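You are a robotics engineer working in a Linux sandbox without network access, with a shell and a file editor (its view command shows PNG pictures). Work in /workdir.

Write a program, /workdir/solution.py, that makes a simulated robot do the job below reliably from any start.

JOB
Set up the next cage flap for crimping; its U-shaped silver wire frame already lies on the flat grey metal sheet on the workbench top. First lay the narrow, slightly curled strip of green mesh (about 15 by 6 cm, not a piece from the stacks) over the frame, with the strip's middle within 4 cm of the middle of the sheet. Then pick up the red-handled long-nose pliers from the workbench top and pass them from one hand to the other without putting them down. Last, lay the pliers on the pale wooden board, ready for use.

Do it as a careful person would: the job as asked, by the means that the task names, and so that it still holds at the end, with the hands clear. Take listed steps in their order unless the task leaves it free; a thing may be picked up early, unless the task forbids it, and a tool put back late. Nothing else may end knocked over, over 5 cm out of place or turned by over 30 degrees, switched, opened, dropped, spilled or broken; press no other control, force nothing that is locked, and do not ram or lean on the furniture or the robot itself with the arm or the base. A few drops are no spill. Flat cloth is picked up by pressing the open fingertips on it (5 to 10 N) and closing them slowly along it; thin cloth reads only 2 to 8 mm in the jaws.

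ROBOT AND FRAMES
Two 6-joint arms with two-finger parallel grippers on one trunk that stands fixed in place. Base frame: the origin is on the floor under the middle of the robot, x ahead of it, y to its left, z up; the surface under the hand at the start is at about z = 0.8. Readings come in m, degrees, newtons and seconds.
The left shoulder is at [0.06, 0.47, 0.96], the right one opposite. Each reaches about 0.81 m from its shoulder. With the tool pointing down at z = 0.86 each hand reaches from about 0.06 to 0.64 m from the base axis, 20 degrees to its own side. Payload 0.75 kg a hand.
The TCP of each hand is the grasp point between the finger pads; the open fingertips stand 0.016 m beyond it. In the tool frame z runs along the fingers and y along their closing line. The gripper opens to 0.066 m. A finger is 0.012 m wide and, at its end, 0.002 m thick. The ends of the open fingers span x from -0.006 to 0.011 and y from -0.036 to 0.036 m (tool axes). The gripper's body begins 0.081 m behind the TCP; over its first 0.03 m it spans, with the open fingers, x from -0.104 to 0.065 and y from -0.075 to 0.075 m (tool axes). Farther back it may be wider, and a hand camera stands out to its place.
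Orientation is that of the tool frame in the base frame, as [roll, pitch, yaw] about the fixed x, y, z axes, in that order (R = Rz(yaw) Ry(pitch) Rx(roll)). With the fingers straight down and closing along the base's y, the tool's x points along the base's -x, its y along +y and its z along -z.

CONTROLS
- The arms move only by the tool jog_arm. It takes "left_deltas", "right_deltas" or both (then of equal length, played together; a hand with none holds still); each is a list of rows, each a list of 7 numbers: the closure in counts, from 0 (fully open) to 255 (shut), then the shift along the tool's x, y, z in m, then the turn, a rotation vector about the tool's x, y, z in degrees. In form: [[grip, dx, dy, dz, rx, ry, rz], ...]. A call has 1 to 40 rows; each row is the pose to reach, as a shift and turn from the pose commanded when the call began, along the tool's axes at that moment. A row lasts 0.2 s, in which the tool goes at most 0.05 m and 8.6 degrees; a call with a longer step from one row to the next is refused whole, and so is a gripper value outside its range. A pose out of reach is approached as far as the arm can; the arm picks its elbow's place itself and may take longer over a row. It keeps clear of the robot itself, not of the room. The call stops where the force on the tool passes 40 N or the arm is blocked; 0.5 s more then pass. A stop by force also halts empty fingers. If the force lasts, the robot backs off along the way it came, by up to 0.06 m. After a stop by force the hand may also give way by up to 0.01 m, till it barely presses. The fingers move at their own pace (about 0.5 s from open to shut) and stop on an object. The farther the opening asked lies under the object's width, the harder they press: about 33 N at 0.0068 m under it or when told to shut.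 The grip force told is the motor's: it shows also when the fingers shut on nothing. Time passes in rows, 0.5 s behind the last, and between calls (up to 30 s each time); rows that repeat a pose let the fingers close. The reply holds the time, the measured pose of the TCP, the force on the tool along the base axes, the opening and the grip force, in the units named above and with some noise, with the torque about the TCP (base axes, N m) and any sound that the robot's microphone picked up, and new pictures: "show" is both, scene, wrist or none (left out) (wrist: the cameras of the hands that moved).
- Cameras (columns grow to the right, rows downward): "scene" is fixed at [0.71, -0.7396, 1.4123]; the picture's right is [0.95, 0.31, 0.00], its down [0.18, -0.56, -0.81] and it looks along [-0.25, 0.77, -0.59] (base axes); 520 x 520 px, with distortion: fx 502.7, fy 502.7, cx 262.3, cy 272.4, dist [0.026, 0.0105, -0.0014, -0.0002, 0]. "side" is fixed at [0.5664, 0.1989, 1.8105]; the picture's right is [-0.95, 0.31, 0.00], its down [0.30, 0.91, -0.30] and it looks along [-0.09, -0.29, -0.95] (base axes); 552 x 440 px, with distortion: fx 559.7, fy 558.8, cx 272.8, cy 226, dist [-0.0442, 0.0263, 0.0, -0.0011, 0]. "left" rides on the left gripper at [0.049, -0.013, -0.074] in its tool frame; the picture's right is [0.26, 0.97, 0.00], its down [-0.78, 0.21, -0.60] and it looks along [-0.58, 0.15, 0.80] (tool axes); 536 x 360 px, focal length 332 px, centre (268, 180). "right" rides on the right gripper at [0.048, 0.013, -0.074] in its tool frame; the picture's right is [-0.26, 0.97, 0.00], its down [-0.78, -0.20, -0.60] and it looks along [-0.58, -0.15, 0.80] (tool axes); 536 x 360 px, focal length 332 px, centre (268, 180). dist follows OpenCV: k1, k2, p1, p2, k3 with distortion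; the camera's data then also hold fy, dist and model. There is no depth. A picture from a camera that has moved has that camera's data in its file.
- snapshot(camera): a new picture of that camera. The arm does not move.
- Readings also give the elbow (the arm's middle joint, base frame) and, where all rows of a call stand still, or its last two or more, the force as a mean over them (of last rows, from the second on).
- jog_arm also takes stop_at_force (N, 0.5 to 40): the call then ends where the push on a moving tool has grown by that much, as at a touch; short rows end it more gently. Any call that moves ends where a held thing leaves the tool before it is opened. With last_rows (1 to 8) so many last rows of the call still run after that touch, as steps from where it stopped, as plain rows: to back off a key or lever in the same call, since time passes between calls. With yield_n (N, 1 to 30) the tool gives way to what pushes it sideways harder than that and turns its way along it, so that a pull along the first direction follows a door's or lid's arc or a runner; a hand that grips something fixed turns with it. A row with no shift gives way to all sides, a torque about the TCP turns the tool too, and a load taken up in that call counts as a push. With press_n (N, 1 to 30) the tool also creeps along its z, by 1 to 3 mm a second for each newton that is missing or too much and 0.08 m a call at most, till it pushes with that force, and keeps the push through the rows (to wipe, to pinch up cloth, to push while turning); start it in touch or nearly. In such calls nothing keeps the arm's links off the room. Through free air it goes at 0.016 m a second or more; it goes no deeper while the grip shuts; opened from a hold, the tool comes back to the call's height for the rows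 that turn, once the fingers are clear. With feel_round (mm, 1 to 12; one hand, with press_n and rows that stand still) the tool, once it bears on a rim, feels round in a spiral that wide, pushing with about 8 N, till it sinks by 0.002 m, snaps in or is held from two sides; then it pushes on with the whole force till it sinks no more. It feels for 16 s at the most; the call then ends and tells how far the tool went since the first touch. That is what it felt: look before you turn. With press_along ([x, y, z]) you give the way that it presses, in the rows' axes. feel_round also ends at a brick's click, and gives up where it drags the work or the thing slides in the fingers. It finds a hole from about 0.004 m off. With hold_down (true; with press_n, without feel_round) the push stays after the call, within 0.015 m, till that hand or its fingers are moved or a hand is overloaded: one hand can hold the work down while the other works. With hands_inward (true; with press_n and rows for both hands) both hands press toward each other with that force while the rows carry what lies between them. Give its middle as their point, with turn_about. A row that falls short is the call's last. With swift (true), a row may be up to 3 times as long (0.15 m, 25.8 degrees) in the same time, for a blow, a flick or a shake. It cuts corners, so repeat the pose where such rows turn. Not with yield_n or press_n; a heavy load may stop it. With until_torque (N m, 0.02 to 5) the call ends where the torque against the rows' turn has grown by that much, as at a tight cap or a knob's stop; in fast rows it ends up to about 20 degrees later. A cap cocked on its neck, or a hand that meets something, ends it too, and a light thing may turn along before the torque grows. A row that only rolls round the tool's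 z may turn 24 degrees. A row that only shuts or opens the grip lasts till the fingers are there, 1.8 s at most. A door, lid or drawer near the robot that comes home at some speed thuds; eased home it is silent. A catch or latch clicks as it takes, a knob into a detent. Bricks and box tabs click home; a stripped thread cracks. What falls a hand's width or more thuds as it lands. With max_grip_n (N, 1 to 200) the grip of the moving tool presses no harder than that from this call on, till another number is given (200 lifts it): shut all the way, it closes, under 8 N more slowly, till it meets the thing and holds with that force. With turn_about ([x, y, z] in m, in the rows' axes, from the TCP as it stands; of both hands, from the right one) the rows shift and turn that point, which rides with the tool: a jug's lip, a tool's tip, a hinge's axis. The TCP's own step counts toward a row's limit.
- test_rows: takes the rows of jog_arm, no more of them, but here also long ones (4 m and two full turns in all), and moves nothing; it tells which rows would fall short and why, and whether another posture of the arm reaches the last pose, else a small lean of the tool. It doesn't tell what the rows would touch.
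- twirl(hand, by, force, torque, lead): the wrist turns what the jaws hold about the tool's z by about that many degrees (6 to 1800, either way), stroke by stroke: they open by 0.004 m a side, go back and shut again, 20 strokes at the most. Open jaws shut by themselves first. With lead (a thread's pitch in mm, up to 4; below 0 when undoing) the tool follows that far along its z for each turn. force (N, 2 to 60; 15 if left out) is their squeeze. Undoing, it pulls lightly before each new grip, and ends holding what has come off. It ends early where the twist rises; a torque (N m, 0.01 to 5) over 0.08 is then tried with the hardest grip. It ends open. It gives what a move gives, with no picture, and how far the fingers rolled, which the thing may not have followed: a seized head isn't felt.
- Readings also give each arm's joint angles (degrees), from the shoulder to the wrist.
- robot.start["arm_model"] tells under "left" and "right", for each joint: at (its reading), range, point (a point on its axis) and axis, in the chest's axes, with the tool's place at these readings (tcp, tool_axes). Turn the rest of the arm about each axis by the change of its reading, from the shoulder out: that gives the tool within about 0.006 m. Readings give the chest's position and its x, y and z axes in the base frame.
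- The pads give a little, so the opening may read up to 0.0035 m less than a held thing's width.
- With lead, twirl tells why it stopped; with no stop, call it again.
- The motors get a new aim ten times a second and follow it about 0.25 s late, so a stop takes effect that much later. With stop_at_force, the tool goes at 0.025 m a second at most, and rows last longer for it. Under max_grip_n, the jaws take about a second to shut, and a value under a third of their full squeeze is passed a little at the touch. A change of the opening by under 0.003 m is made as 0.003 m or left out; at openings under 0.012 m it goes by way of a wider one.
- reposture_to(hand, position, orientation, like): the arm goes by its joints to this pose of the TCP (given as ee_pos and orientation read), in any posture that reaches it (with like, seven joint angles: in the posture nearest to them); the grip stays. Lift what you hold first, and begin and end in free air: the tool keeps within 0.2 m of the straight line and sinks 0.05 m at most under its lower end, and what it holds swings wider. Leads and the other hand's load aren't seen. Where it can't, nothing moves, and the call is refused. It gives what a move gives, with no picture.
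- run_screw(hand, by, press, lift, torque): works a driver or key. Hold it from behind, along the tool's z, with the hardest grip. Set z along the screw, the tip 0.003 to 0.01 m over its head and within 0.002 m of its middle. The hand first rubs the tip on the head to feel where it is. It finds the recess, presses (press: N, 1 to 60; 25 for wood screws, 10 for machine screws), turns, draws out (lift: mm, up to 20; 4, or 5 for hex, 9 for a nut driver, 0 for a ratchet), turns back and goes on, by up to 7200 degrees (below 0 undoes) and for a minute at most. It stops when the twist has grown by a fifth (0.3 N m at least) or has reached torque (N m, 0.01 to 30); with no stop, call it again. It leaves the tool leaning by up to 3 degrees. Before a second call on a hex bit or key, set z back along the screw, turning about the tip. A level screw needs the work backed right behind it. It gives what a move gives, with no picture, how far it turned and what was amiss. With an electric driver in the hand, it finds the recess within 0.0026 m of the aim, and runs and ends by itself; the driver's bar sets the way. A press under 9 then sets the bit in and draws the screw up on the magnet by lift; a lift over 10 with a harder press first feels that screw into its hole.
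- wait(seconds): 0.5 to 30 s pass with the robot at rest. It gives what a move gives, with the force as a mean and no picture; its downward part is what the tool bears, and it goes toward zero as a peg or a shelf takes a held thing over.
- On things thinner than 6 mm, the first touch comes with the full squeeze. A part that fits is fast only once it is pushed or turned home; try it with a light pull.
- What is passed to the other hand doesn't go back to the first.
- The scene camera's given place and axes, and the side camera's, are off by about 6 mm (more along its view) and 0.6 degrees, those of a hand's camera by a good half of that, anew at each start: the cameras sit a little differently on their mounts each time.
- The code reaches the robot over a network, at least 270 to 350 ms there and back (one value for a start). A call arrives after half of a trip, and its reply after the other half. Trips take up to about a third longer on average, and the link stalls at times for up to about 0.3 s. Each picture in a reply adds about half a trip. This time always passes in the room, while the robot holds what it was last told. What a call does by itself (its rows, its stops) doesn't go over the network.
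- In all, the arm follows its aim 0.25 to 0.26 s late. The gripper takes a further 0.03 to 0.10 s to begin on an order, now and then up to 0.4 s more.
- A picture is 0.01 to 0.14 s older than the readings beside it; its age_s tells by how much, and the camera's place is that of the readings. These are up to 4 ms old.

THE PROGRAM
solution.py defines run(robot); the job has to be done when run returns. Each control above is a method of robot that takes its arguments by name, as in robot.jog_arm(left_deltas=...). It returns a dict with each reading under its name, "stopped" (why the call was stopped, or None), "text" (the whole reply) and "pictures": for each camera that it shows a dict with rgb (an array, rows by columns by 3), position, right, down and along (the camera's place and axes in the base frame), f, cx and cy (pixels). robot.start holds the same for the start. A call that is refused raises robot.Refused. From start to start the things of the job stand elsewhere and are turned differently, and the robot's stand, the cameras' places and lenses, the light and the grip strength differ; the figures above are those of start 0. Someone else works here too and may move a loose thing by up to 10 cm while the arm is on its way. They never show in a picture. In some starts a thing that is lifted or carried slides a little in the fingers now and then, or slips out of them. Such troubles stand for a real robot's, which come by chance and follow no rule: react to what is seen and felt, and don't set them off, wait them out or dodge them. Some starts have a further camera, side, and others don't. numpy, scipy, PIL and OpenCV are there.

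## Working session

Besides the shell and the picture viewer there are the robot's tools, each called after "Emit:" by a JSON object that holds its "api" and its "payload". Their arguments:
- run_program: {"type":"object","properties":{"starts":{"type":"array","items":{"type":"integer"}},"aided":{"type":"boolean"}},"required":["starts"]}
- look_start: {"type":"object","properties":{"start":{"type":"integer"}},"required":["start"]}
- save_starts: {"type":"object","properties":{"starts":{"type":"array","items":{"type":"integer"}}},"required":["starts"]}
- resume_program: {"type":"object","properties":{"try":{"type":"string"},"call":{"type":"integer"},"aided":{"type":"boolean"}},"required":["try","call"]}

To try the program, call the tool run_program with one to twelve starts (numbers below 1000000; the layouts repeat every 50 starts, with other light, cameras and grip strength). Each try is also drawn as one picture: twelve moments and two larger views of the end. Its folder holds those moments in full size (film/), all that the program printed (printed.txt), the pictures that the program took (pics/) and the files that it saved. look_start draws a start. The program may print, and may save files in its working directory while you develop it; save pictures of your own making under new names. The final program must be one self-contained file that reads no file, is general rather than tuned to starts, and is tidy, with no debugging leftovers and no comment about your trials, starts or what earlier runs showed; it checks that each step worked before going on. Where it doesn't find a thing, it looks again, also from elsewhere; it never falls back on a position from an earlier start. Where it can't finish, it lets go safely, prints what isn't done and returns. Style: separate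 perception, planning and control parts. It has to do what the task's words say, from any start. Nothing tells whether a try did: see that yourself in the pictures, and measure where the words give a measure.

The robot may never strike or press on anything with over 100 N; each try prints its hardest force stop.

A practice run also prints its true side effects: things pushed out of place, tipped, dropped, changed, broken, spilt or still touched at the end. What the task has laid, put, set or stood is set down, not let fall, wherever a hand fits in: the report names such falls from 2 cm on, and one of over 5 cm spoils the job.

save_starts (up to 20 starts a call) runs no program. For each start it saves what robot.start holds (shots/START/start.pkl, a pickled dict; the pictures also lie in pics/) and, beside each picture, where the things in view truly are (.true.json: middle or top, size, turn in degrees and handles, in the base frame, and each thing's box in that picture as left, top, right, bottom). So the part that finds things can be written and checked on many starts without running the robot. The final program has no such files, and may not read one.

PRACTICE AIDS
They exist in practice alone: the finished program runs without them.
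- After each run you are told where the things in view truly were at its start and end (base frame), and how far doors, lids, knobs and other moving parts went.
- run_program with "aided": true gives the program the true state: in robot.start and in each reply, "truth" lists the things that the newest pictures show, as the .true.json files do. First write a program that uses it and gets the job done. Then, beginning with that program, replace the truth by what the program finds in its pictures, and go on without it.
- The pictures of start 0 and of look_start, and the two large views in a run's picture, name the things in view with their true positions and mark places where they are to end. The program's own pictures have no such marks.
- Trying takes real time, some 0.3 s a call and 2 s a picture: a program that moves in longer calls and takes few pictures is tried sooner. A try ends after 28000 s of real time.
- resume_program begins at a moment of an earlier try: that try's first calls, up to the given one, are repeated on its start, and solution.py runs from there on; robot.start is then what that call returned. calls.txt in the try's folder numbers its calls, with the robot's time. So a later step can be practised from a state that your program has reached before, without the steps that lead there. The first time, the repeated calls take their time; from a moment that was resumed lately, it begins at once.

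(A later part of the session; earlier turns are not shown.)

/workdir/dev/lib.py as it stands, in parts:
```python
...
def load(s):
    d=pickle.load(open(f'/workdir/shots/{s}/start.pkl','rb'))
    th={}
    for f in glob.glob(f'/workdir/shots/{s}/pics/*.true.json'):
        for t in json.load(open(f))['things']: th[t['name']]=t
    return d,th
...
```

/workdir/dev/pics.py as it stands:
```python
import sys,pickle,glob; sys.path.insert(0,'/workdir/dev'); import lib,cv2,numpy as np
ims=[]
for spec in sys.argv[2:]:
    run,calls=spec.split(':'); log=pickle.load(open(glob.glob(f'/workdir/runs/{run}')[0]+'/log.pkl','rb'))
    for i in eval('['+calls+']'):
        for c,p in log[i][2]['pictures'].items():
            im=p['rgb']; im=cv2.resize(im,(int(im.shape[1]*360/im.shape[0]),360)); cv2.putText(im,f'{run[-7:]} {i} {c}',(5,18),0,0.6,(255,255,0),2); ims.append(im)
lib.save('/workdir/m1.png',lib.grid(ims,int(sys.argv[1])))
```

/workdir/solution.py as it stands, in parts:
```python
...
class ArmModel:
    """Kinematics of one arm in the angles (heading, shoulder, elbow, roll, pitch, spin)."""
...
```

```bash
cd /workdir; for d in runs/06[234]_*; do echo == $d; cut -c1-200 $d/table.txt; done; grep -l -i "press\|drag" dev/e*.py
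```

```text
== runs/062_start167
F07 under 2.0 h4.0 u47 e31  w6.1 f27.3 d -1,1,1 |  w6.1 f26.6 d -1 | L w3.2 f0.1 dz3 pull -47
lost
== runs/062_start22
F07 under 2.0 h3.1 u47 e34  w7.3 f14.2 d 0,-0,-1 |  w7.3 f14.5 d 0 |  w6.3 f11.9 dz3 pull 29
F07 under 3.5 h4.3 u47 e42  w6.7 f13.2 d 0,-0,-1 |  w6.7 f12.8 d 0 |  w6.7 f12.2 dz4 pull 30
F12 under 2.0 h3.2 u47 e42  w7.0 f14.1 d -1,-1,0 |  w7.0 f14.8 d -1 |  w7.0 f14.5 dz4 pull 31
F12 under 3.5 h3.0 u47 e42  w7.0 f13.6 d -1,-2,-1 |  w7.0 f13.3 d -1 | L w4.0 f0.0 dz5 pull -2
F07 under 2.0 h4.5 u40 e36  w8.8 f12.2 d -2,-1,-1 |  w8.8 f12.3 d -2 |  w7.5 f9.2 dz3 pull 28
F07 under 3.5 h4.2 u40 e39  w9.0 f11.0 d -0,-1,-1 |  w9.0 f11.3 d -0 | L w6.3 f0.0 dz3 pull -16
F12 under 2.0 h2.9 u47 e33  w7.3 f11.9 d -0,0,1 |  w7.3 f12.3 d -0 |  w6.5 f10.4 dz4 pull 29
F12 under 3.5 h2.7 u47 e41  w6.5 f15.1 d -2,-1,-1 |  w6.5 f15.1 d -2 |  w5.3 f6.7 dz5 pull 26
F07 under 2.0 h4.2 u40 e38  w9.0 f12.4 d 0,-0,-1 |  w9.0 f11.7 d -0 | L w6.3 f0.1 dz-1 pull -28
lost
== runs/063_start167
F2 ask 5.0 h1.8 u47 e30  w7.6 f4.8 d -1,0,0 | L w4.0 f0.0 dz6 pull -3
F1 ask 5.0 h2.3 u47 e27  w7.4 f11.1 d -0,0,1 | L w4.2 f0.0 dz5 pull -12
lost
== runs/063_start22
F2 ask 5.0 h3.1 u47 e35  w7.5 f2.7 d 0,-0,-1 | L w6.0 f0.1 dz4 pull 2
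F1 ask 5.0 h2.4 u47 e37  w7.3 f2.4 d -1,-1,-2 | L w4.0 f0.0 dz1 pull -0
F3 ask 5.0 h2.1 u47 e36  w7.3 f6.8 d -0,-1,-1 | L w4.0 f0.0 dz2 pull -9
F2 ask 0.0 h1.6 u47 e31  w7.3 f7.0 d -0,-1,-1 |  w6.3 f3.1 dz2 pull 29
F2 ask 7.0 h2.2 u40 e38  w9.2 f9.5 d -0,-1,-1 |  w8.8 f8.8 dz5 pull 28
F1 ask 5.0 h3.4 u47 e42  w7.3 f9.2 d -0,-1,-1 | L w5.3 f0.1 dz-1 pull -14
F3 ask 5.0 h3.4 u47 e35  w7.5 f2.3 d 0,0,-0 | L w5.7 f0.0 dz3 pull 5
F2 ask 0.0 h2.4 u47 e38  w7.3 f8.5 d -0,-1,-1 |  w6.3 f6.3 dz3 pull 28
F2 ask 5.0 h2.0 u47 e43  w7.3 f12.1 d -0,-1,-1 | L w4.0 f0.1 dz1 pull -2
F1 ask 7.0 h3.1 u40 e37  w9.5 f7.0 d 0,0,-0 | L w6.0 f0.2 dz1 pull -10
F3 ask 5.0 h3.1 u47 e36  w6.5 f17.2 d 0,-0,-1 | L w4.0 f0.0 dz2 pull -37
lost
== runs/064_start167
F2 h1.7 u47 e30  w8.0 f3.6 d -1,1,1 | 2,1,2 r0 w7.2 f2 p-1 | 7,1,1 r0 w7.2 f2 p3 | 11,0,1 r0 w7.0 f1 p9 |L 19,-1,3 r1 w0.0 f2 p7
F3 h2.9 u47 e34  w7.8 f5.2 d -1,2,1 | 2,0,1 r0 w7.8 f6 p2 | 6,1,0 r0 w7.6 f5 p6 | 11,0,1 r0 w7.6 f5 p11 | 19,0,1 r0 w7.6 f5 p19 | 34,1,2 r0 w7.4 f5 p34
F2 h3.6 u40 e34  w9.9 f4.4 d -1,1,2 | 34,-1,2 r1 w9.3 f2 p33
F3 h1.8 u47 e38  w8.2 f5.5 d -0,3,2 | 35,-2,1 r1 w8.0 f2 p35
F2 h2.9 u40 e34  w9.3 f12.5 d 0,0,0 | 2,1,2 r1 w9.3 f12 p1 | 6,1,1 r0 w9.1 f12 p5 | 11,0,1 r0 w9.1 f12 p10 | 19,0,2 r0 w9.1 f12 p17 | 33,-0,3 r0 w9.1 f12 p34
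F3 h1.9 u47 e38  w7.8 f5.0 d -0,1,2 | 2,-0,3 r0 w7.4 f5 p1 | 6,0,2 r0 w7.4 f4 p5 | 11,-0,2 r0 w7.4 f4 p10 | 19,-0,3 r0 w7.2 f4 p18 | 34,-1,2 r0 w7.2 f4 p34
F2 h3.7 u40 e34  w9.5 f4.1 d -1,3,2 | 33,-1,5 r1 w5.5 f4 p23
F3 h3.5 u47 e39  w7.8 f2.3 d -0,0,1 | 34,-1,2 r0 w6.7 f25 p31
F2 h2.4 u47 e38  w8.0 f3.1 d -0,0,1 | 1,-0,1 r0 w8.0 f3 p1 | 6,-1,1 r0 w8.0 f3 p5 | 11,-0,1 r0 w7.8 f3 p10 | 19,-1,1 r0 w7.8 f3 p18 | 33,1,2 r0 w7.8 f2 p33
F3 h1.9 u47 e38  w8.0 f5.5 d 0,0,0 | 2,-1,2 r0 w8.0 f3 p1 | 6,1,2 r0 w8.0 f3 p5 | 11,1,2 r0 w8.0 f3 p10 | 18,2,2 r1 w7.8 f3 p18 | 33,1,4 r1 w7.8 f3 p32
F2 h1.4 u47 e40  w7.4 f4.1 d -1,2,3 |L 17,-0,4 r1 w0.0 f4 p-2
F3 h1.8 u47 e37  w8.0 f5.4 d 0,0,-0 |L 19,-2,0 r0 w0.0 f5 p-20
F2 h11.6 u47 e22 S w27.0 f0.0 d 0,0,-0 |S 5,-0,-9 r1 w19.9 f0 p0
F3 h9.8 u47 e23  w0.0 f5.1 d 0,0,-0 |S 1,-0,8 r0 w0.0 f0 p0
== runs/064_start22
F2 h1.9 u47 e35  w7.7 f3.4 d 0,-1,-2 | 1,-1,3 r0 w7.5 f3 p0 | 5,-1,3 r0 w6.5 f1 p3 | 10,0,4 r1 w6.5 f3 p8 | 17,-0,4 r1 w6.3 f3 p13 | 32,-0,5 r1 w6.3 f3 p28
F3 h2.5 u47 e42  w7.7 f3.0 d -1,-3,-3 |L 4,-1,2 r0 w0.0 f0 p-14
F2 h2.6 u47 e34  w7.0 f13.5 d 0,-2,-1 |L 13,-1,3 r0 w0.0 f0 p-23
lost
dev/e1.py
dev/e21.py
dev/e32.py
```

```bash
cd /workdir; python3 dev/pics.py 3 '069_start329:60,73,75,92,94'; ls runs/069_start329 runs/069_start329/film
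```

```text
runs/069_start329:
calls.txt
film
film.png
log.pkl
notes.txt
pics
printed.txt
solution.py

runs/069_start329/film:
00_0s.png
01_17s.png
02_48s.png
03_68s.png
04_85s.png
05_97s.png
06_128s.png
07_154s.png
08_182s.png
09_220s.png
10_278s.png
11_317s.png
```

View /workdir/m1.png

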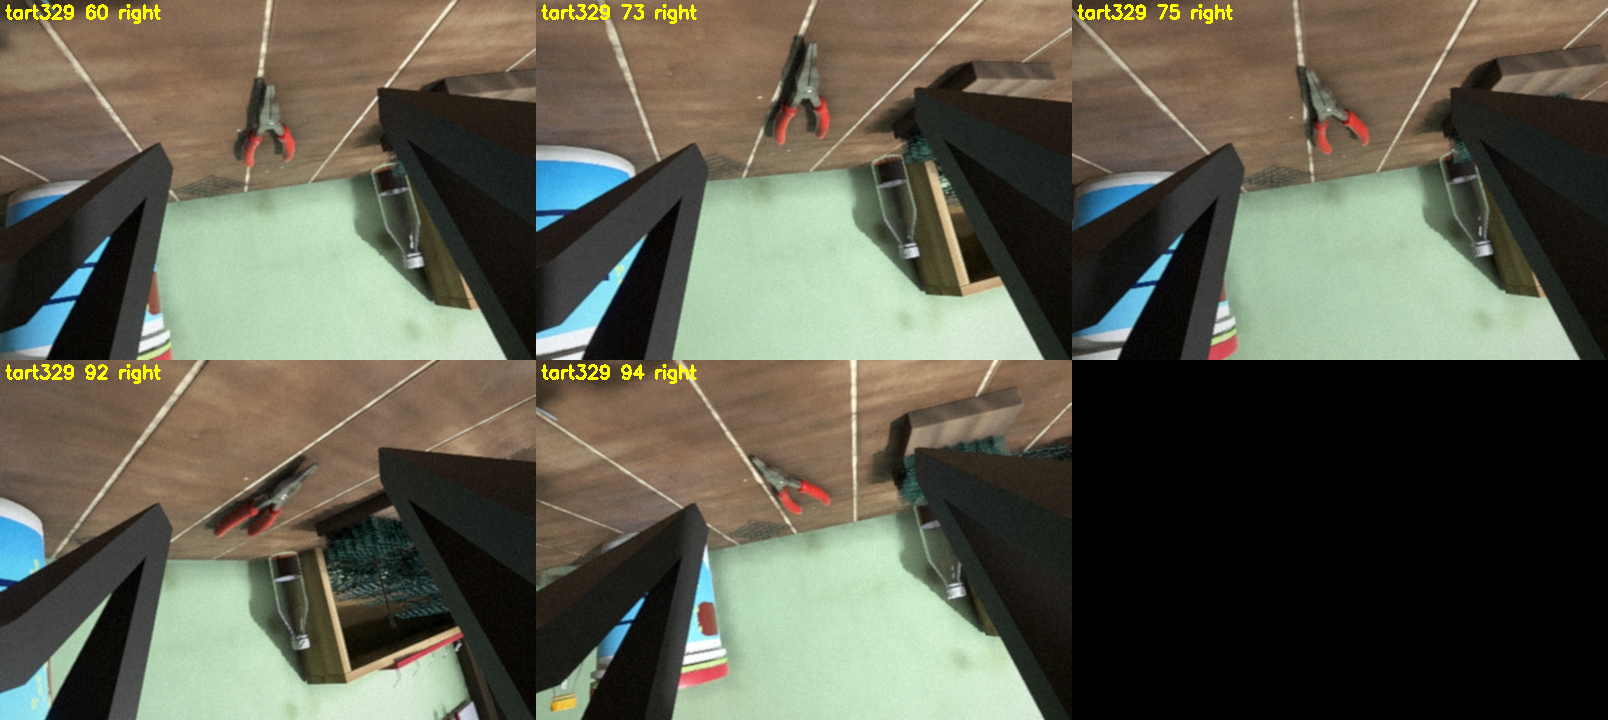

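```bash
cd /workdir; cat dev/e32.py | head -40; cat dev/tug.sh; cat dev/reach.py | head -40; python3 - <<'E'
import pickle
s=pickle.load(open('/workdir/runs/069_start329/log.pkl','rb'))[0][2]
import sys; sys.path.insert(0,'/workdir')
import solution as S
m=S.ArmModel(s,'right'); print(m.shoulder,m.upper,m.fore,m.hand,m.low,m.high)
E
```

```text
def tp(reply):
    t=[t for t in reply['truth'] if t['name']=='long-nose pliers']
    if not t: return None
    t=t[0]; P=flat_pose(*t['centre'],t['yaw']); return flat_pose(*P.apply([0.024,0.0097,0])[:2],0.807,t['yaw'])
def quiet(f,*a,**k):
    try: f(*a,**k); return ''
    except Trouble as e: return 'L' if 'left the tool' in str(e) else 'S'
def run(robot):
    robot=LOG[0]=Logged(robot)
    try: exp(robot)
    except Exception: print(traceback.format_exc()[-400:])
    finally: robot.save(); open('notes.txt','w').write('\n'.join(NOTES)+'\n')
TRIALS=[(0.03,0.0,0.015),(0.03,0.0,0.03),(0.03,0.005,0.03),(0.0,0.0,0.015),(0.0,0.0,0.03),(0.0,0.009,0.03),(0.035,0.0,0.04)]
def exp(robot):
    job=Job(robot); job.survey(); hand='right' if job.things['pliers'].yaw<0 else 'left'
    shot=job.inspect(hand,'pliers'); job.measure_pliers([shot])
    job.last_look(Grip(hand,TUG_SITES[0],50),shot)
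    seen=job.things['pliers']; T=tp(robot.snapshot(camera=hand)); bias=seen.p-T.p; dyaw=seen.yaw-T.yaw
    def now():
        T=tp(robot.snapshot(camera=hand)) or tp(robot.snapshot(camera='scene'))
        return flat_pose(*T.p+bias,T.yaw+dyaw)
    arm=job.arms[hand]; P=seen; out=open('table.txt','w')
    for u,op,press in TRIALS:
        b=bearing(P.apply([u,0,0])-arm.model.shoulder); ax=heading(b)
        R=tool_axes(P.yaw+180,54); tip=P.apply([u,0,0.004])
        tool=Pose(tip-R@[0.008,0,0.016],R)
        s=quiet(arm.open_to,op)+quiet(arm.open_to,op)
        s+=quiet(arm.glide_to,tool.shifted(0.01*UP),ax)
        z0=(arm.pose.p-tool.p)[2]
        s+=quiet(arm.trace,[tool.shifted(-press*UP)],0.003); e=P.R.T@(arm.pose.p-tool.p); F=arm.rig.reply[hand+'_ft_force']; w=arm.width; el=arm.angles[2]
        P1=now()
        s+=quiet(arm.trace,[tool.shifted(-press*UP-0.02*ax)],0.005); e2=P.R.T@(arm.pose.p-tool.p); F2=arm.rig.reply[hand+'_ft_force']
        s+=quiet(job.back_off,arm); P2=now()
        d1,d2=P.inverse()@P1,P.inverse()@P2
        print(u,op,press,s,'e%.0f z0 %.1f'%(el,z0*1e3),'down',e*1e3,F,'w%.1f'%(w*1e3),'moved',d1.p[:2]*1e3,'%.0f'%d1.yaw,'| drag',e2*1e3,F2,'moved',d2.p[:2]*1e3,'%.0f'%d2.yaw,file=out,flush=True)
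        P=P2
for r in runs/$1*; do echo == $r; awk '/last_look/{f=1} f' $r/notes.txt | grep -v 'stops so far: [0-9], the hardest at 40 N..$' | grep -B1 -A1 -E 'squeeze (5|7|10|14) |last_look' | grep -v -E '^--|swing|measure|trace .2. 0.008' | head -${2:-19} | cut -c1-125; done
import sys; sys.path.insert(0,'dev')
from lib import *
from base import down
for s in range(40):
    d,th=load(s);t=th['long-nose pliers'];a=np.radians(t['yaw']);u=np.array([np.cos(a),np.sin(a),0]);v=np.array([-np.sin(a),np.cos(a),0])
    piv=np.array(t['centre'])+0.024*u+0.0097*v
    row=[]
    for h,sy in(('R',-0.47),('L',0.47)):
        S=np.array([0.06,sy,0.96]);o=[]
        for su in(0.035,0,-0.04,-0.085):
            best='--'
            g=piv+su*u; hd=t['yaw'] if (g-S)@u>0 else t['yaw']+180
            for th_ in range(0,56,5):
                R=down(hd,th_); P=g-R@[0.0025,0,0.008]; P[2]=0.801+0.016*np.cos(np.radians(th_))+0.011*np.sin(np.radians(th_))
                if np.linalg.norm(P-0.2*R[:,2]-S)<0.597: best='%2d'%th_;break
            o.append(best)
        row.append(h+' '+' '.join(o))
    print('%2d'%s,' | '.join(row),end='\n' if s%2 else '    ||   ')
[ 0.1 -0.5  1. ] 0.3058949170752604 0.2999814054009082 0.19981393845330908 [-175.  -182.8   -9.2 -175.  -105.  -174.9] [175.   -8.8 166.8 175.  126.  175.1]
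```

```bash
cd /workdir; for d in runs/04[1234]_*; do echo == $d; cut -c1-230 $d/table.txt 2>/dev/null; done; python3 - <<'E'
import sys; sys.path.insert(0,'dev')
from lib import *
for s in range(40):
    d,th=load(s);t=th['long-nose pliers'];a=np.radians(t['yaw']);u=np.array([np.cos(a),np.sin(a),0]);v=np.array([-np.sin(a),np.cos(a),0])
    piv=np.array(t['centre'])+0.024*u+0.0097*v
    o=[]
    for h,sy in(('R',-0.47),('L',0.47)):
        S=np.array([0.06,sy,0.807]); tip=piv+0.052*u; b=np.degrees(np.arctan2(*(S-tip)[1::-1]))
        o.append('%s tip %.3f piv %.3f tail %.3f skew %4.0f'%(h,np.linalg.norm(tip-S),np.linalg.norm(piv-S),np.linalg.norm(piv-0.095*u-S),(t['yaw']-b+180)%360-180))
    if t['centre'][0]>0.64: print('%2d'%s,np.round(t['centre'][:2],3),'%4.0f'%t['yaw'],' | '.join(o), np.round(th['zinc sheet']['centre'][:2],2))
E
```

```text
== runs/041_start23
39 u25 op0 pr12 t57 err [-1.8 -0.5 -6.4] tilt 4 |  w0.0 Fz9 d 0,-1,-2 |  err [-2.8 -0.5 -9.1] pull 8,-0,2
51 u35 op0 pr12 t57 err [-0.2 -0.7 -7.8] tilt 4 |  w0.0 Fz7 d 0,-1,-2 |  err [ -0.7  -1.3 -10.8] pull 1,0,1
65 u45 op0 pr12 t57 err [-0.6  0.4 -9.1] tilt 4 |  w0.0 Fz8 d 0,-0,-1 |  err [-0.9 -2.  -9.5] pull 0,0,0
76 u25 op4 pr12 t57 err [-2.  -2.3 -6.2] tilt 4 |  w4.2 Fz6 d 0,0,0 |  err [-0.9 -3.6 -9.4] pull 0,0,0
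87 u35 op4 pr12 t57 err [-1.9 -0.1 -7.2] tilt 4 |  w4.0 Fz8 d 0,0,0 |  err [ -2.2  -3.  -10.5] pull 0,0,0
98 u45 op4 pr12 t57 err [-1.2  0.9 -8.9] tilt 4 |  w4.0 Fz8 d 0,0,0 |  err [ -0.8  -1.6 -10.4] pull 0,0,0
110 u25 op0 pr20 t57 err [-2.9 -2.6 -6.8] tilt 4 |  w0.0 Fz13 d -3,-1,-5 |  err [ -3.2  -1.5 -13.1] pull -1,-0,-1
122 u35 op0 pr20 t57 err [-1.4 -0.8 -8. ] tilt 5 |  w0.0 Fz12 d -2,1,-3 |  err [ -5.2   1.8 -12.9] pull -1,1,0
134 u45 op0 pr20 t57 err [-0.9 -3.6 -9.2] tilt 4 |  w0.0 Fz6 d -0,-0,-5 |  err [ -2.3   0.5 -12.7] pull -0,0,1
161 u25 op4 pr20 t57 err [-2.7 -2.8 -6.2] tilt 4 |  w4.5 Fz11 d 0,0,0 |  err [ -1.6  -3.5 -12.6] pull -0,1,0
191 u35 op4 pr20 t57 err [-3.1  0.6 -7.5] tilt 4 |  w4.0 Fz11 d 0,0,0 |  err [ -3.8   0.7 -13. ] pull -1,0,0
203 u45 op4 pr20 t57 err [-2.2 -1.6 -8.9] tilt 5 |  w4.2 Fz11 d 1,-0,0 |  err [ -2.7   1.  -13.1] pull -1,0,0
== runs/042_start36
links 0.3058689432954579 0.29998148875857855 0.19971214284613242 low [-175.  -182.8   -9.2 -175.  -105.  -175. ] high [175.   -8.8 166.8 175.  126.  175. ]
down+open aim [-27.  35.  20.] got [-26.4  35.7  20.3] z0.949 Fr -30 Ft -0 Fz -0 
down+open aim [-24.2  30.   20. ] got [-23.7  31.   20. ] z0.953 Fr -34 Ft 0 Fz -0 
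down+open aim [-22.1  26.   20. ] got [-21.5  26.9  20.5] z0.957 Fr -32 Ft 0 Fz 0 
down+open aim [-19.9  22.   20. ] got [-19.3  22.6  20.6] z0.963 Fr -36 Ft 1 Fz -1 
down+open aim [-17.6  18.   20. ] got [-17.1  18.7  20.2] z0.967 Fr -37 Ft 1 Fz -2 
down+open aim [-16.  15.  20.] got [-15.6  16.1  20.2] z0.970 Fr -34 Ft -0 Fz -1 
down+open aim [-14.3  12.   20. ] got [-13.9  13.   20.2] z0.972 Fr -32 Ft 1 Fz -0 
down+open aim [-12.7   9.   20. ] got [-11.9   9.2  20.7] z0.975 Fr -28 Ft -1 Fz -0 
down+open aim [-11.1   6.   20. ] got [-9.3  4.3 21.3] z0.979 Fr -17 Ft 1 Fz 2 
up only aim [-22.    4.3  20. ] got [-19.7   5.7  19.9] z1.115 Fr -4 Ft 0 Fz -6 
down+close aim [-20.  40.  20.] got [-19.2  40.1  20.1] z0.823 Fr 10 Ft -0 Fz 3 
up+open aim [-23.  30.  20.] got [-19.8  31.1  20. ] z0.901 Fr -4 Ft 0 Fz -9 
up+open aim [-23.5  22.   20. ] got [-20.4  22.6  20.3] z0.979 Fr -6 Ft 0 Fz -8 
up+open aim [-24.  16.  20.] got [-21.1  17.4  20. ] z1.033 Fr -4 Ft -0 Fz -9 
up+open aim [-24.5  12.   20. ] got [-21.5  11.5  21. ] z1.086 Fr 19 Ft 0 Fz 2 
up+open aim [-25.   9.  20.] got [-22.1   9.7  20.4] z1.112 Fr -2 Ft -1 Fz -6 
up+open aim [-25.5   6.   20. ] got [-23.1   7.6  19.4] z1.145 Fr 27 Ft -2 Fz 2 
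close aim [-25.5   8.   20. ] got [-23.3   7.7  20.4] z1.145 Fr 18 Ft 0 Fz 4 
down aim [-22.   8.  20.] got [-21.9  10.2  19.1] z1.109 Fr 11 Ft 0 Fz 5 
down aim [-18.   8.  20.] got [-18.2   9.5  19.6] z1.064 Fr 1 Ft -1 Fz 5 
down aim [-14.   8.  20.] got [-13.7   8.8  19.9] z1.006 Fr -4 Ft 1 Fz 5 
down aim [-10.   8.  20.] got [-10.   9.  20.] z0.953 Fr 5 Ft -0 Fz 5 
up aim [-12.   8.  20.] got [-9.   7.4 20.9] z0.951 Fr -3 Ft -1 Fz -4 
up aim [-14.   8.  20.] got [-11.5   9.6  19.7] z0.971 Fr 31 Ft 1 Fz -3 
up aim [-16.   8.  20.] got [-12.8   6.6  21.3] z1.007 Fr 19 Ft 0 Fz -1 
down aim [-14.   8.  20.] got [-13.3   8.4  20. ] z1.004 Fr -18 Ft 1 Fz 1 
down+close aim [-12.  12.  20.] got [-11.2  13.8  19.4] z0.931 Fr -7 Ft 1 Fz -0 
up+close aim [-17.5  15.   20. ] got [-14.1  14.5  20.4] z0.961 Fr 37 Ft -0 Fz -4 
up+close aim [-19.  18.  20.] got [-15.2  16.9  19.9] z0.958 Fr 0 Ft -0 Fz 0 STOP  stopped in row 3 (right hand): the force on the tool passed it
up+close aim [-21.  22.  20.] got [-16.3  19.9  20.3] z0.947 Fr -11 Ft 0 Fz -0 STOP  stopped in row 4 (right hand): the force on the tool passed it
up+close aim [-23.  26.  20.] got [-17.4  22.8  20.4] z0.936 Fr -5 Ft 1 Fz -1 STOP  stopped in row 4 (right hand): the force on the tool passed it
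up+close aim [-25.  30.  20.] got [-18.6  25.8  20.3] z0.927 Fr -4 Ft -1 Fz -2 STOP  stopped in row 3 (right hand): the force on the tool passed it
end aim [-30.  45.  20.] got [-26.8  45.   20.2] z0.881 Fr 32 Ft -1 Fz -4 
== runs/043_start36
== runs/044_start36
a [] e30 before [-2.7  0.7 -7.9] after [-3.3  1.2 -9. ]
b [-1.4  0.6 -0.9  1.5] e27 before [ 0.3 -0.4  1.5] after [ 0.9 -0.8  0.9]
c [-0.  -0.6 -0.9  0.2] e29 before [ 0.2 -0.3  0.2] after [ 0.9 -0.5  0.9]
d [-1.2 -0.7  0.5 -1.4] e26 before [ 0.4  2.3 -1.4] after [ 0.2 -0.1 -1.3]
a [] e32 before [-1.   0.4 -2.6] after [-1.5  1.2 -4.2]
b [ 3.8 -0.5 -0.3  0.9] e29 before [-0.5 -0.5  0.9] after [-0.1 -1.9  0.1]
c [-2.1 -0.   0.2  0.1] e28 before [-0.5 -0.8  0.1] after [ 0.9 -1.2  0.8]
d [-5.5 -0.1 -0.1 -0.5] e29 before [-0.4  0.7 -0.5] after [ 0.4 -0.2 -0.2]
a [] e28 before [-0.1 -1.6  0.3] after [-0.  -0.6  1.3]
b [-0.2  0.1  0.5 -0.6] e29 before [-0.9  0.1 -0.6] after [-0.4  0.3 -0.4]
c [-5.2 -0.5  0.4 -1.1] e29 before [ 0.5 -0.5 -1.1] after [ 1.4  0.1 -0.6]
d [ 1.2 -0.1 -0.2 -1.7] e29 before [ 0.6 -0.2 -1.7] after [ 0.8  0.1 -1.8]
a [] e27 before [-0.5  0.2  0.7] after [-0.8  1.3 -1. ]
b [-3.2 -0.2  0.  -0.5] e29 before [-0.4 -0.1 -0.5] after [ 0.7 -0.7 -0. ]
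c [-4.3 -0.5 -0.4  0.1] e31 before [-0.2  0.6  0.1] after [ 0.   1.7 -0.8]
d [-6.  -0.4  0.3  0.9] e31 before [ 0.4 -0.2  0.9] after [ 1.2 -0.4  0.5]
a [] e28 before [-0.7  1.4 -2.4] after [-3.   1.1 -6.6]
b [ 4.7 -0.4  0.6 -0.2] e26 before [-0.2 -1.  -0.2] after [ 0.6  0.1 -0.3]
c [-1.3  1.2 -1.2 -0.2] e31 before [ 0.2 -1.4 -0.2] after [ 1.  -1.5  0.6]
d [-0.3 -1.4  0.3 -0.6] e29 before [ 0.1 -0.3 -0.6] after [ 0.2 -1.6 -0.9]
a [] e31 before [-1.6 -0.2 -0.7] after [-1.8 -0.9 -2.8]
b [ 0.8 -1.4  0.5  0.1] e30 before [-0.   0.2  0.1] after [ 0.4 -0.6 -1.2]
c [-0.4  0.1  0.1 -1. ] e27 before [-0.   0.4 -1. ] after [ 0.5 -1.1  0.2]
d [ 1.6 -0.3 -0.1  0.1] e28 before [-1.   0.2  0.1] after [-0.4 -1.  -0.9]
a [] e28 before [-0.   0.6 -0.7] after [ 0.7  1.1 -0.5]
b [ 1.6 -0.8 -0.7  0.6] e27 before [-0.2 -0.3  0.6] after [-0.2  0.6  1.2]
c [-1.4  0.8 -0.2 -1.6] e29 before [ 0.1 -1.2 -1.6] after [ 0.  -2.3 -1.5]
d [-2.  -0.   0.2 -0. ] e29 before [ 0.9  0.1 -0. ] after [ 0.3 -1.  -1.4]
a [] e29 before [ 0.  -1.4  0.2] after [ 1.  -2.6  0.5]
b [ 1.1 -1.  -0.4  0.5] e31 before [ 0.7 -0.4  0.5] after [1.4 0.5 0.9]
c [ 0.5 -0.3 -0.1 -0.4] e25 before [-0.3 -0.4 -0.4] after [-0.   0.  -0.1]
d [-0.4  0.2 -0.7  0.3] e26 before [-0.  -0.6  0.3] after [-0.4  0.  -0.8]
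a [] e27 before [ 0.1  1.2 -0.7] after [-1.3  0.  -4.9]
b [ 1.7  0.6 -0.  -0.2] e29 before [ 0.2  0.5 -0.2] after [ 0.7 -0.4 -0.9]
c [-0.6  0.5 -1.   0.2] e27 before [0.3 0.2 0.2] after [0.7 0.9 0.2]
d [ 1.3 -1.  -0.4  1. ] e28 before [ 0.3 -1.6  1. ] after [ 0.6 -0.6 -0.3]
a [] e30 before [-1.4 -0.3 -2. ] after [-2.   0.9 -2.9]
b [ 0.5 -0.5 -0.  -0.8] e27 before [-0.4 -0.7 -0.8] after [ 0.7 -1.9 -0. ]
c [-0.4 -0.3 -0.4 -0.2] e28 before [-0.6  0.7 -0.2] after [0.  0.7 0.1]
d [-2.9 -0.3 -0.1 -1.2] e27 before [-0.4  0.8 -1.2] after [-0.2 -1.  -1.3]
a mean [-1.6 -3.  -1.4] sd [2.4 3.1 1.7] n 10
b mean [ 0.1  0.  -0.1] sd [0.7 0.7 0.7] n 10
c mean [-0.4 -0.   0.4] sd [0.6 0.7 0.5] n 10
d mean [-0.3 -0.8 -0.5] sd [0.9 0.6 0.6] n 10
 0 [0.777 0.01 ]  156 R tip 0.816 piv 0.842 tail 0.895 skew  -62 | L tip 0.778 piv 0.830 tail 0.924 skew   10 [ 0.46 -0.23]
 1 [ 0.676 -0.107]   68 R tip 0.771 piv 0.728 tail 0.654 skew -147 | L tip 0.810 piv 0.827 tail 0.863 skew  -74 [ 0.41 -0.23]
 7 [0.658 0.063]   99 R tip 0.837 piv 0.806 tail 0.756 skew -127 | L tip 0.666 piv 0.700 tail 0.767 skew  -51 [ 0.46 -0.18]
 8 [0.718 0.076] -177 R tip 0.789 piv 0.830 tail 0.908 skew  -39 | L tip 0.711 piv 0.753 tail 0.832 skew   38 [ 0.41 -0.18]
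 9 [ 0.673 -0.04 ]  136 R tip 0.728 piv 0.735 tail 0.756 skew  -85 | L tip 0.721 piv 0.773 tail 0.868 skew   -4 [ 0.41 -0.23]
11 [0.721 0.   ]  129 R tip 0.800 piv 0.800 tail 0.809 skew  -92 | L tip 0.735 piv 0.785 tail 0.877 skew  -16 [ 0.41 -0.18]
12 [ 0.68  -0.091] -167 R tip 0.652 piv 0.701 tail 0.792 skew  -20 | L tip 0.804 piv 0.831 tail 0.886 skew   60 [ 0.41 -0.23]
13 [ 0.712 -0.034] -151 R tip 0.708 piv 0.760 tail 0.854 skew   -5 | L tip 0.806 piv 0.824 tail 0.863 skew   72 [ 0.41 -0.28]
15 [ 0.656 -0.044]  177 R tip 0.668 piv 0.708 tail 0.784 skew  -42 | L tip 0.735 piv 0.774 tail 0.850 skew   42 [ 0.41 -0.23]
17 [0.738 0.008] -153 R tip 0.753 piv 0.804 tail 0.899 skew   -8 | L tip 0.796 piv 0.818 tail 0.865 skew   66 [ 0.46 -0.23]
19 [0.699 0.015] -151 R tip 0.726 piv 0.777 tail 0.871 skew   -8 | L tip 0.764 piv 0.783 tail 0.826 skew   70 [ 0.41 -0.23]
22 [ 0.729 -0.002] -139 R tip 0.742 piv 0.794 tail 0.888 skew    7 | L tip 0.814 piv 0.823 tail 0.848 skew   82 [ 0.46 -0.23]
23 [ 0.674 -0.052] -172 R tip 0.671 piv 0.717 tail 0.803 skew  -28 | L tip 0.765 piv 0.798 tail 0.862 skew   53 [ 0.41 -0.23]
24 [ 0.65  -0.002]  -83 R tip 0.725 piv 0.749 tail 0.800 skew   64 | L tip 0.818 piv 0.780 tail 0.714 skew  139 [ 0.41 -0.23]
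28 [ 0.673 -0.063] -179 R tip 0.667 piv 0.710 tail 0.792 skew  -35 | L tip 0.765 piv 0.801 tail 0.872 skew   46 [ 0.41 -0.23]
29 [ 0.766 -0.083] -175 R tip 0.732 piv 0.779 tail 0.867 skew  -25 | L tip 0.850 piv 0.886 tail 0.956 skew   47 [ 0.46 -0.28]
30 [ 0.672 -0.121] -177 R tip 0.633 piv 0.679 tail 0.765 skew  -29 | L tip 0.808 piv 0.842 tail 0.907 skew   51 [ 0.41 -0.23]
34 [ 0.674 -0.125]  134 R tip 0.679 piv 0.689 tail 0.716 skew  -81 | L tip 0.779 piv 0.831 tail 0.926 skew   -1 [ 0.41 -0.23]
35 [0.651 0.071]  172 R tip 0.747 piv 0.779 tail 0.841 skew  -54 | L tip 0.650 piv 0.696 tail 0.781 skew   30 [ 0.41 -0.18]
36 [ 0.716 -0.015] -111 R tip 0.743 piv 0.784 tail 0.863 skew   38 | L tip 0.848 piv 0.832 tail 0.809 skew  110 [ 0.46 -0.23]
38 [ 0.673 -0.089]  103 R tip 0.741 piv 0.721 tail 0.693 skew -115 | L tip 0.762 piv 0.804 tail 0.884 skew  -37 [ 0.41 -0.18]
39 [0.673 0.001]  -38 R tip 0.805 piv 0.789 tail 0.768 skew  110 | L tip 0.848 piv 0.796 tail 0.701 skew  179 [ 0.41 -0.23]
```

```bash
cd /workdir; for d in runs/059_* runs/060_* runs/061_* runs/046_*; do echo == $d; cut -c1-150 $d/table.txt 2>/dev/null | head -24; done
```

```text
== runs/059_start22
0.035 0.0 0.006  e29 z0 7.2 down [ 0.2  0.1 -4.5] [-23.4, -11.0, 8.8] w0.0 moved [0.7 0.7] 0 | drag [28.2 -4.  -2.9] [19.3, 6.6, -15.0] moved [0.8 0.3
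0.035 0.004 0.006  e30 z0 6.6 down [-1.2 -0.7 -4.2] [-23.8, -11.3, 7.6] w4.0 moved [0. 0.] 0 | drag [28.3 -2.6 -2.8] [19.0, 6.2, -14.1] moved [-0.6 -0
0.025 0.0 0.006  e21 z0 6.5 down [-2.8  0.3  7.9] [-12.5, -6.7, 5.1] w0.0 moved [0. 0.] 0 | drag [28.2 -3.1 -3.3] [21.5, 9.1, -13.5] moved [0.6 0.8] 0
0.025 0.006 0.006  e21 z0 6.2 down [-3.6 -1.   9.2] [-12.8, -6.0, 4.3] w6.0 moved [0. 0.] 0 | drag [26.1 -3.5 -0.2] [22.6, 10.1, -13.4] moved [0. 0.] 
0.005 0.0 0.006 SS e7 z0 112.5 down [-0.1 -0.6 87.3] [23.0, 13.2, -6.4] w0.0 moved [0. 0.] 0 | drag [ 8.3 -0.7 58.7] [-9.1, -4.4, -1.6] moved [0. 0.] 
0.005 0.008 0.006 SS e7 z0 103.2 down [ 2.   1.1 83.9] [21.5, 11.5, -5.6] w8.0 moved [0. 0.] 0 | drag [11.2  0.3 55. ] [-21.4, -12.2, -0.6] moved [0. 
0.035 0.0 0.012  e29 z0 7.2 down [-2.1  0.  -4.4] [-20.9, -7.9, 10.8] w0.0 moved [0. 0.] 0 | drag [28.5 -2.7 -9.5] [18.2, 6.4, -15.1] moved [0. 0.] 0
0.035 0.004 0.012  e30 z0 7.4 down [-1.8  1.3 -4.3] [-22.0, -9.8, 11.5] w4.0 moved [0. 0.] 0 | drag [ 27.7  -2.3 -10.2] [16.7, 5.8, -14.9] moved [0. 0
== runs/060_start23
0.03 0.0 0.015  e50 z0 9.6 down [-2.9 -1.1 -4.8] [-13.0, -11.0, 9.4] w0.0 moved [ 0.2 -0.4] -1 | drag [ 16.3   8.1 -10.9] [14.8, 13.2, -9.0] moved [0.
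0.03 0.0 0.03  e50 z0 8.9 down [-7.7 -2.  -5.3] [-11.3, -10.2, 17.4] w0.0 moved [-4.6  0. ] -2 | drag [ 11.5   5.4 -11.1] [14.9, 13.0, -3.3] moved [-5
0.03 0.005 0.03  e43 z0 10.6 down [-4.7 -7.8 -5.1] [-10.7, -7.5, 14.9] w4.0 moved [-2.5 -2.4] -4 | drag [ 11.6   6.2 -10.7] [15.8, 16.3, 0.0] moved [-
0.0 0.0 0.015  e18 z0 13.2 down [-5.2 -3.1 17.5] [-16.4, -15.7, 4.1] w0.0 moved [0. 0.] -0 | drag [12.5  8.9 -2.1] [19.3, 18.8, -5.3] moved [ 0.2 -0.4
0.0 0.0 0.03  e13 z0 21.5 down [-10.2  -8.4  41.5] [-4.8, -5.1, -0.4] w0.0 moved [0. 0.] 0 | drag [10.2  6.  -2. ] [19.3, 17.5, -0.2] moved [0.8 0.4] 
0.0 0.009 0.03  e16 z0 9.2 down [-9.5 -7.3 25.4] [2.5, 2.3, 1.5] w9.9 moved [0. 0.] -0 | drag [ 9.1  5.7 -2.7] [14.5, 12.4, -1.0] moved [0. 0.] -0
0.035 0.0 0.04  e35 z0 9.9 down [-8.1 -5.9 -5.9] [-15.4, -13.6, 19.4] w0.0 moved [-4. -1.] -7 | drag [  9.    5.1 -10.7] [18.8, 17.0, -1.4] moved [-5.
== runs/061_start28
F07 h3.4 u42 S w7.7 f13.0 d -0,-2,-2 | S w7.7 dz-1 pull -0
F12 h3.1 u47  w5.4 f20.9 d -4,-2,-1 |  w5.1 dz1 pull 23
SWEEP turn 23 keep 0.0 lift 0.9 SS z 0.3 -4.1 early [0. 0.] turned 0 left 24 gain 0 of 8
F07 h6.1 u42  w8.0 f7.7 d -1,-2,-2 |  w7.4 dz3 pull 22
F12 h2.1 u47  w6.4 f5.1 d -2,-1,-1 |  w6.4 dz4 pull 25
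SWEEP turn -32 keep 0.5 lift 2.4  z -0.9 0.9 early [ 5.6 -0.2] turned -21 left -11 gain 5 of 16
F07 h2.4 u47  w7.0 f11.2 d -0,-2,-2 |  w6.4 dz3 pull 22
F12 h5.8 u47  w3.8 f0.1 d -2,-3,-3 | S w3.8 dz0 pull 0
SWEEP turn -22 keep 0.0 lift 2.4 S z -0.4 -3.7 early [0. 0.] turned -22 left -0 gain 4 of 8
F07 h2.7 u42  w9.0 f9.3 d -0,-2,-2 |  w8.6 dz4 pull 24
F12 h2.7 u47  w6.1 f21.5 d -3,-3,-0 |  w6.1 dz4 pull 23
SWEEP turn -30 keep 0.5 lift 1.9  z -1.1 -0.2 early [0. 0.] turned -28 left -1 gain 10 of 13
F07 h1.9 u47  w7.0 f4.8 d 0,0,0 |  w7.0 dz1 pull 25
F12 h2.3 u47  w6.1 f24.0 d -3,-3,-0 |  w6.1 dz1 pull 25
SWEEP turn -28 keep 0.0 lift 0.7  z -0.5 1.5 early [-0.7  1.5] turned -42 left 15 gain 20 of 12
F07 h1.5 u42  w5.8 f0.1 d -16,1,1 |  w5.8 dz3 pull 0
F12 h3.9 u42  w4.8 f0.1 d -14,2,3 |  w4.8 dz1 pull 0
SWEEP turn 4 keep 0.5 lift 1.8  z -0.3 -0.6 early [7.7 5.3] turned 1 left 3 gain -10 of 0
lost 0.7754124267017501
== runs/061_start30
F07 h5.2 u42  w7.8 f17.5 d 0,-0,-1 | S w7.8 dz0 pull -0
F12 h5.2 u42  w4.6 f0.0 d 0,0,0 |  w4.6 dz18 pull 0
SWEEP turn -19 keep 0.0 lift 1.2 S z -0.6 1.7 early [0. 0.] turned 0 left -20 gain 0 of 5
F07 h3.5 u42  w8.1 f10.5 d -1,1,1 |  w8.1 dz3 pull 23
F12 h0.3 u42 S w6.4 f21.8 d -1,-1,-1 | S w6.4 dz-1 pull 1
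SWEEP turn -30 keep 0.5 lift 1.4 S z -3.6 -4.0 early [0. 0.] turned 0 left -32 gain 0 of 14
F07 h3.4 u42  w8.4 f16.4 d 0,0,-0 |  w8.4 dz3 pull 23
F12 h6.1 u42  w7.8 f18.9 d -1,1,-0 |  w7.8 dz2 pull 24
SWEEP turn -28 keep 0.0 lift 2.1 S z -0.5 -2.5 early [0. 0.] turned 0 left -30 gain 0 of 12
F07 h2.7 u47  w7.0 f7.2 d -1,1,1 |  w7.0 dz1 pull 24
F12 h4.5 u47  w6.4 f22.2 d 0,-0,-1 |  w6.4 dz2 pull 25
SWEEP turn 29 keep 0.5 lift 1.2 SS z 24.1 23.9 early [0. 0.] turned 0 left 31 gain 0 of 13
F07 h2.4 u42  w8.4 f13.0 d -1,-0,-0 |  w8.4 dz2 pull 25
F12 h4.8 u42  w8.4 f17.8 d 0,2,2 |  w8.4 dz4 pull 21
SWEEP turn -22 keep 0.0 lift 2.2 S z 0.1 -2.6 early [0. 0.] turned -19 left -2 gain 4 of 7
F07 h2.5 u42  w8.1 f17.5 d 0,0,-0 |  w8.1 dz4 pull 23
F12 h3.2 u42  w8.1 f18.9 d 0,0,-0 |  w7.8 dz1 pull 24
SWEEP turn 25 keep 0.5 lift 2.4 S z -1.1 -6.2 early [0. 0.] turned 0 left 26 gain 0 of 9
F07 h1.9 u42  w8.1 f12.9 d 0,0,-0 |  w8.1 dz11 pull 22
F12 h2.5 u42  w8.7 f11.0 d 0,0,-0 | S w8.7 dz6 pull 12
SWEEP turn -24 keep 0.0 lift 1.4 SS z 11.3 3.8 early [0. 0.] turned 0 left -26 gain 0 of 9
F07 h3.7 u47  w6.4 f15.0 d 0,0,0 |  w6.4 dz2 pull 24
F12 h2.3 u47  w6.7 f19.8 d -1,-1,-1 |  w6.7 dz2 pull 25
SWEEP turn -31 keep 0.5 lift 2.9 S z 27.2 -1.8 early [0. 0.] turned 0 left -33 gain 0 of 14
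== runs/046_start23
bench [ 6.6 11.   2.   1.1 -1.7] e66
F05 h2.1 (was 0.8) u40 k00 #65  w8.6 d -1,-3,-2 |  w7.7 dz21 pull -6
F14 h0.2 (was 0.3) u40 k00 #81  w0.0 d 0,-6,-9
F05 h80.1 (was 79.7) u40 k20 #91 S w0.2 d 0,0,0
F14 h2.9 (was 3.1) u30 k20 #106  w0.0 d -7,-7,6
F05 h4.7 (was 4.4) u30 k20 #120  w0.0 d -2,-5,-3
F14 h4.5 (was 5.0) u30 k20 #147  w0.0 d -1,-8,-0
F05 h6.5 (was 4.7) u30 k00 #161  w11.4 d -2,1,0 |  w11.4 dz-2 pull 24
F14 h2.3 (was 2.8) u30 k00 #177  w11.5 d 0,0,0 |  w11.5 dz1 pull 24
F05 h3.1 (was 2.0) u40 k00 #206  w8.3 d -1,-3,-2 | S w8.3 dz-1 pull 1
F14 h7.1 (was 5.5) u40 k20 #223  w0.0 d 1,-1,-1
F05 h0.7 (was 1.0) u30 k20 #237  w11.7 d -2,11,-17 |  w11.0 dz-1 pull 22
F14 h2.2 (was 1.9) u40 k00 #253  w8.8 d 0,0,0 |  w8.8 dz0 pull 21
F05 h3.5 (was 3.5) u30 k00 #283  w11.8 d -0,0,1 |  w11.8 dz1 pull 23
F14 h3.5 (was 3.5) u30 k00 #299  w11.8 d -1,-1,0 |  w11.8 dz2 pull 24
F05 h50.7 (was 51.4) u40 k00 #325 S w0.8 d 0,0,-0
F14 h6.5 (was 5.3) u40 k00 #353  w0.0 d -0,-1,-1
F05 h3.4 (was 3.3) u40 k00 #368  w9.1 d 0,-1,-2 |  w9.0 dz2 pull 21
F14 h4.4 (was 4.2) u40 k20 #384  w0.0 d -3,0,-1
F05 h4.9 (was 4.5) u40 k20 #398  w0.0 d -0,1,-2
F14 h7.0 (was 6.6) u40 k00 #412  w0.0 d -1,1,2
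F05 h5.0 (was 4.6) u40 k20 #426  w0.6 d 0,0,-0
F14 h4.4 (was 4.1) u40 k20 #440  w0.0 d -2,1,-0
F05 h5.0 (was 4.2) u30 k20 #454  w0.0 d -1,-7,-7
== runs/046_start28
== runs/046_start30
bench [ 0.8 -0.3 -1.9 -1.8 -2. ] e83
F05 h4.6 (was 4.1) u40 k20 #80  w0.0 d -5,-6,1
F14 h5.3 (was 4.4) u40 k20 #108  w0.3 d -1,-6,-1
F05 h2.1 (was 2.0) u40 k00 #122  w9.0 d -1,-1,-1 | L w0.0 dz1 pull -21
F14 h0.8 (was -0.2) u30 k00 #151 S w7.8 d 0,0,0 |  w7.5 dz-1 pull 25
F05 h2.0 (was 2.4) u30 k20 #168  w11.3 d -3,-12,18 |  w11.0 dz-1 pull 22
F14 h5.7 (was 5.3) u40 k00 #196  w8.1 d -1,-0,-1 |  w8.1 dz1 pull 20
F05 h0.9 (was 0.4) u30 k00 #227  w12.8 d -1,-1,0 |  w12.2 dz1 pull 22
F14 h6.3 (was 6.3) u30 k20 #258  w0.0 d -2,-7,1
F05 h2.1 (was 2.4) u30 k00 #287  w12.5 d 0,-0,-1 |  w7.0 dz-2 pull 7
F14 h1.5 (was 1.0) u40 k00 #316 S w8.4 d -0,-1,-1 |  w5.5 dz-2 pull 20
F05 h6.7 (was 6.7) u30 k00 #333  w11.9 d -0,-2,-2 |  w10.7 dz-1 pull 22
F14 h4.4 (was 4.0) u30 k20 #364  w10.4 d -2,10,-19 |  w10.4 dz-0 pull 21
F05 h25.4 (was 25.8) u40 k00 #395  w0.0 d 0,0,0
F14 h105.1 (was 105.6) u40 k20 #404 S w0.0 d 0,0,0
F05 h5.2 (was 4.9) u30 k00 #419  w11.9 d -1,-1,0 |  w11.6 dz-0 pull 24
F14 h3.9 (was 4.2) u40 k20 #450  w0.0 d -8,-7,3
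F05 h6.7 (was 6.9) u30 k00 #463 S w5.5 d 0,0,0 | L w0.0 dz-4 pull 2
F14 h6.1 (was 6.2) u30 k00 #482  w11.6 d 0,0,0 |  w11.6 dz-1 pull 22
F05 h6.4 (was 6.2) u30 k20 #498  w0.0 d -4,-8,-2
F14 h5.2 (was 4.6) u30 k00 #512  w11.6 d 0,0,0 |  w11.3 dz-1 pull 24
F05 h0.2 (was -0.0) u30 k00 #540 S w9.9 d 0,-0,-1 |  w9.3 dz-1 pull 25
F14 h2.3 (was 3.2) u40 k20 #558  w7.0 d -3,-19,22 | L w0.0 dz-1 pull -14
F05 h7.1 (was 7.7) u40 k00 #588  w8.1 d -1,-1,-1 |  w8.1 dz2 pull 23
```

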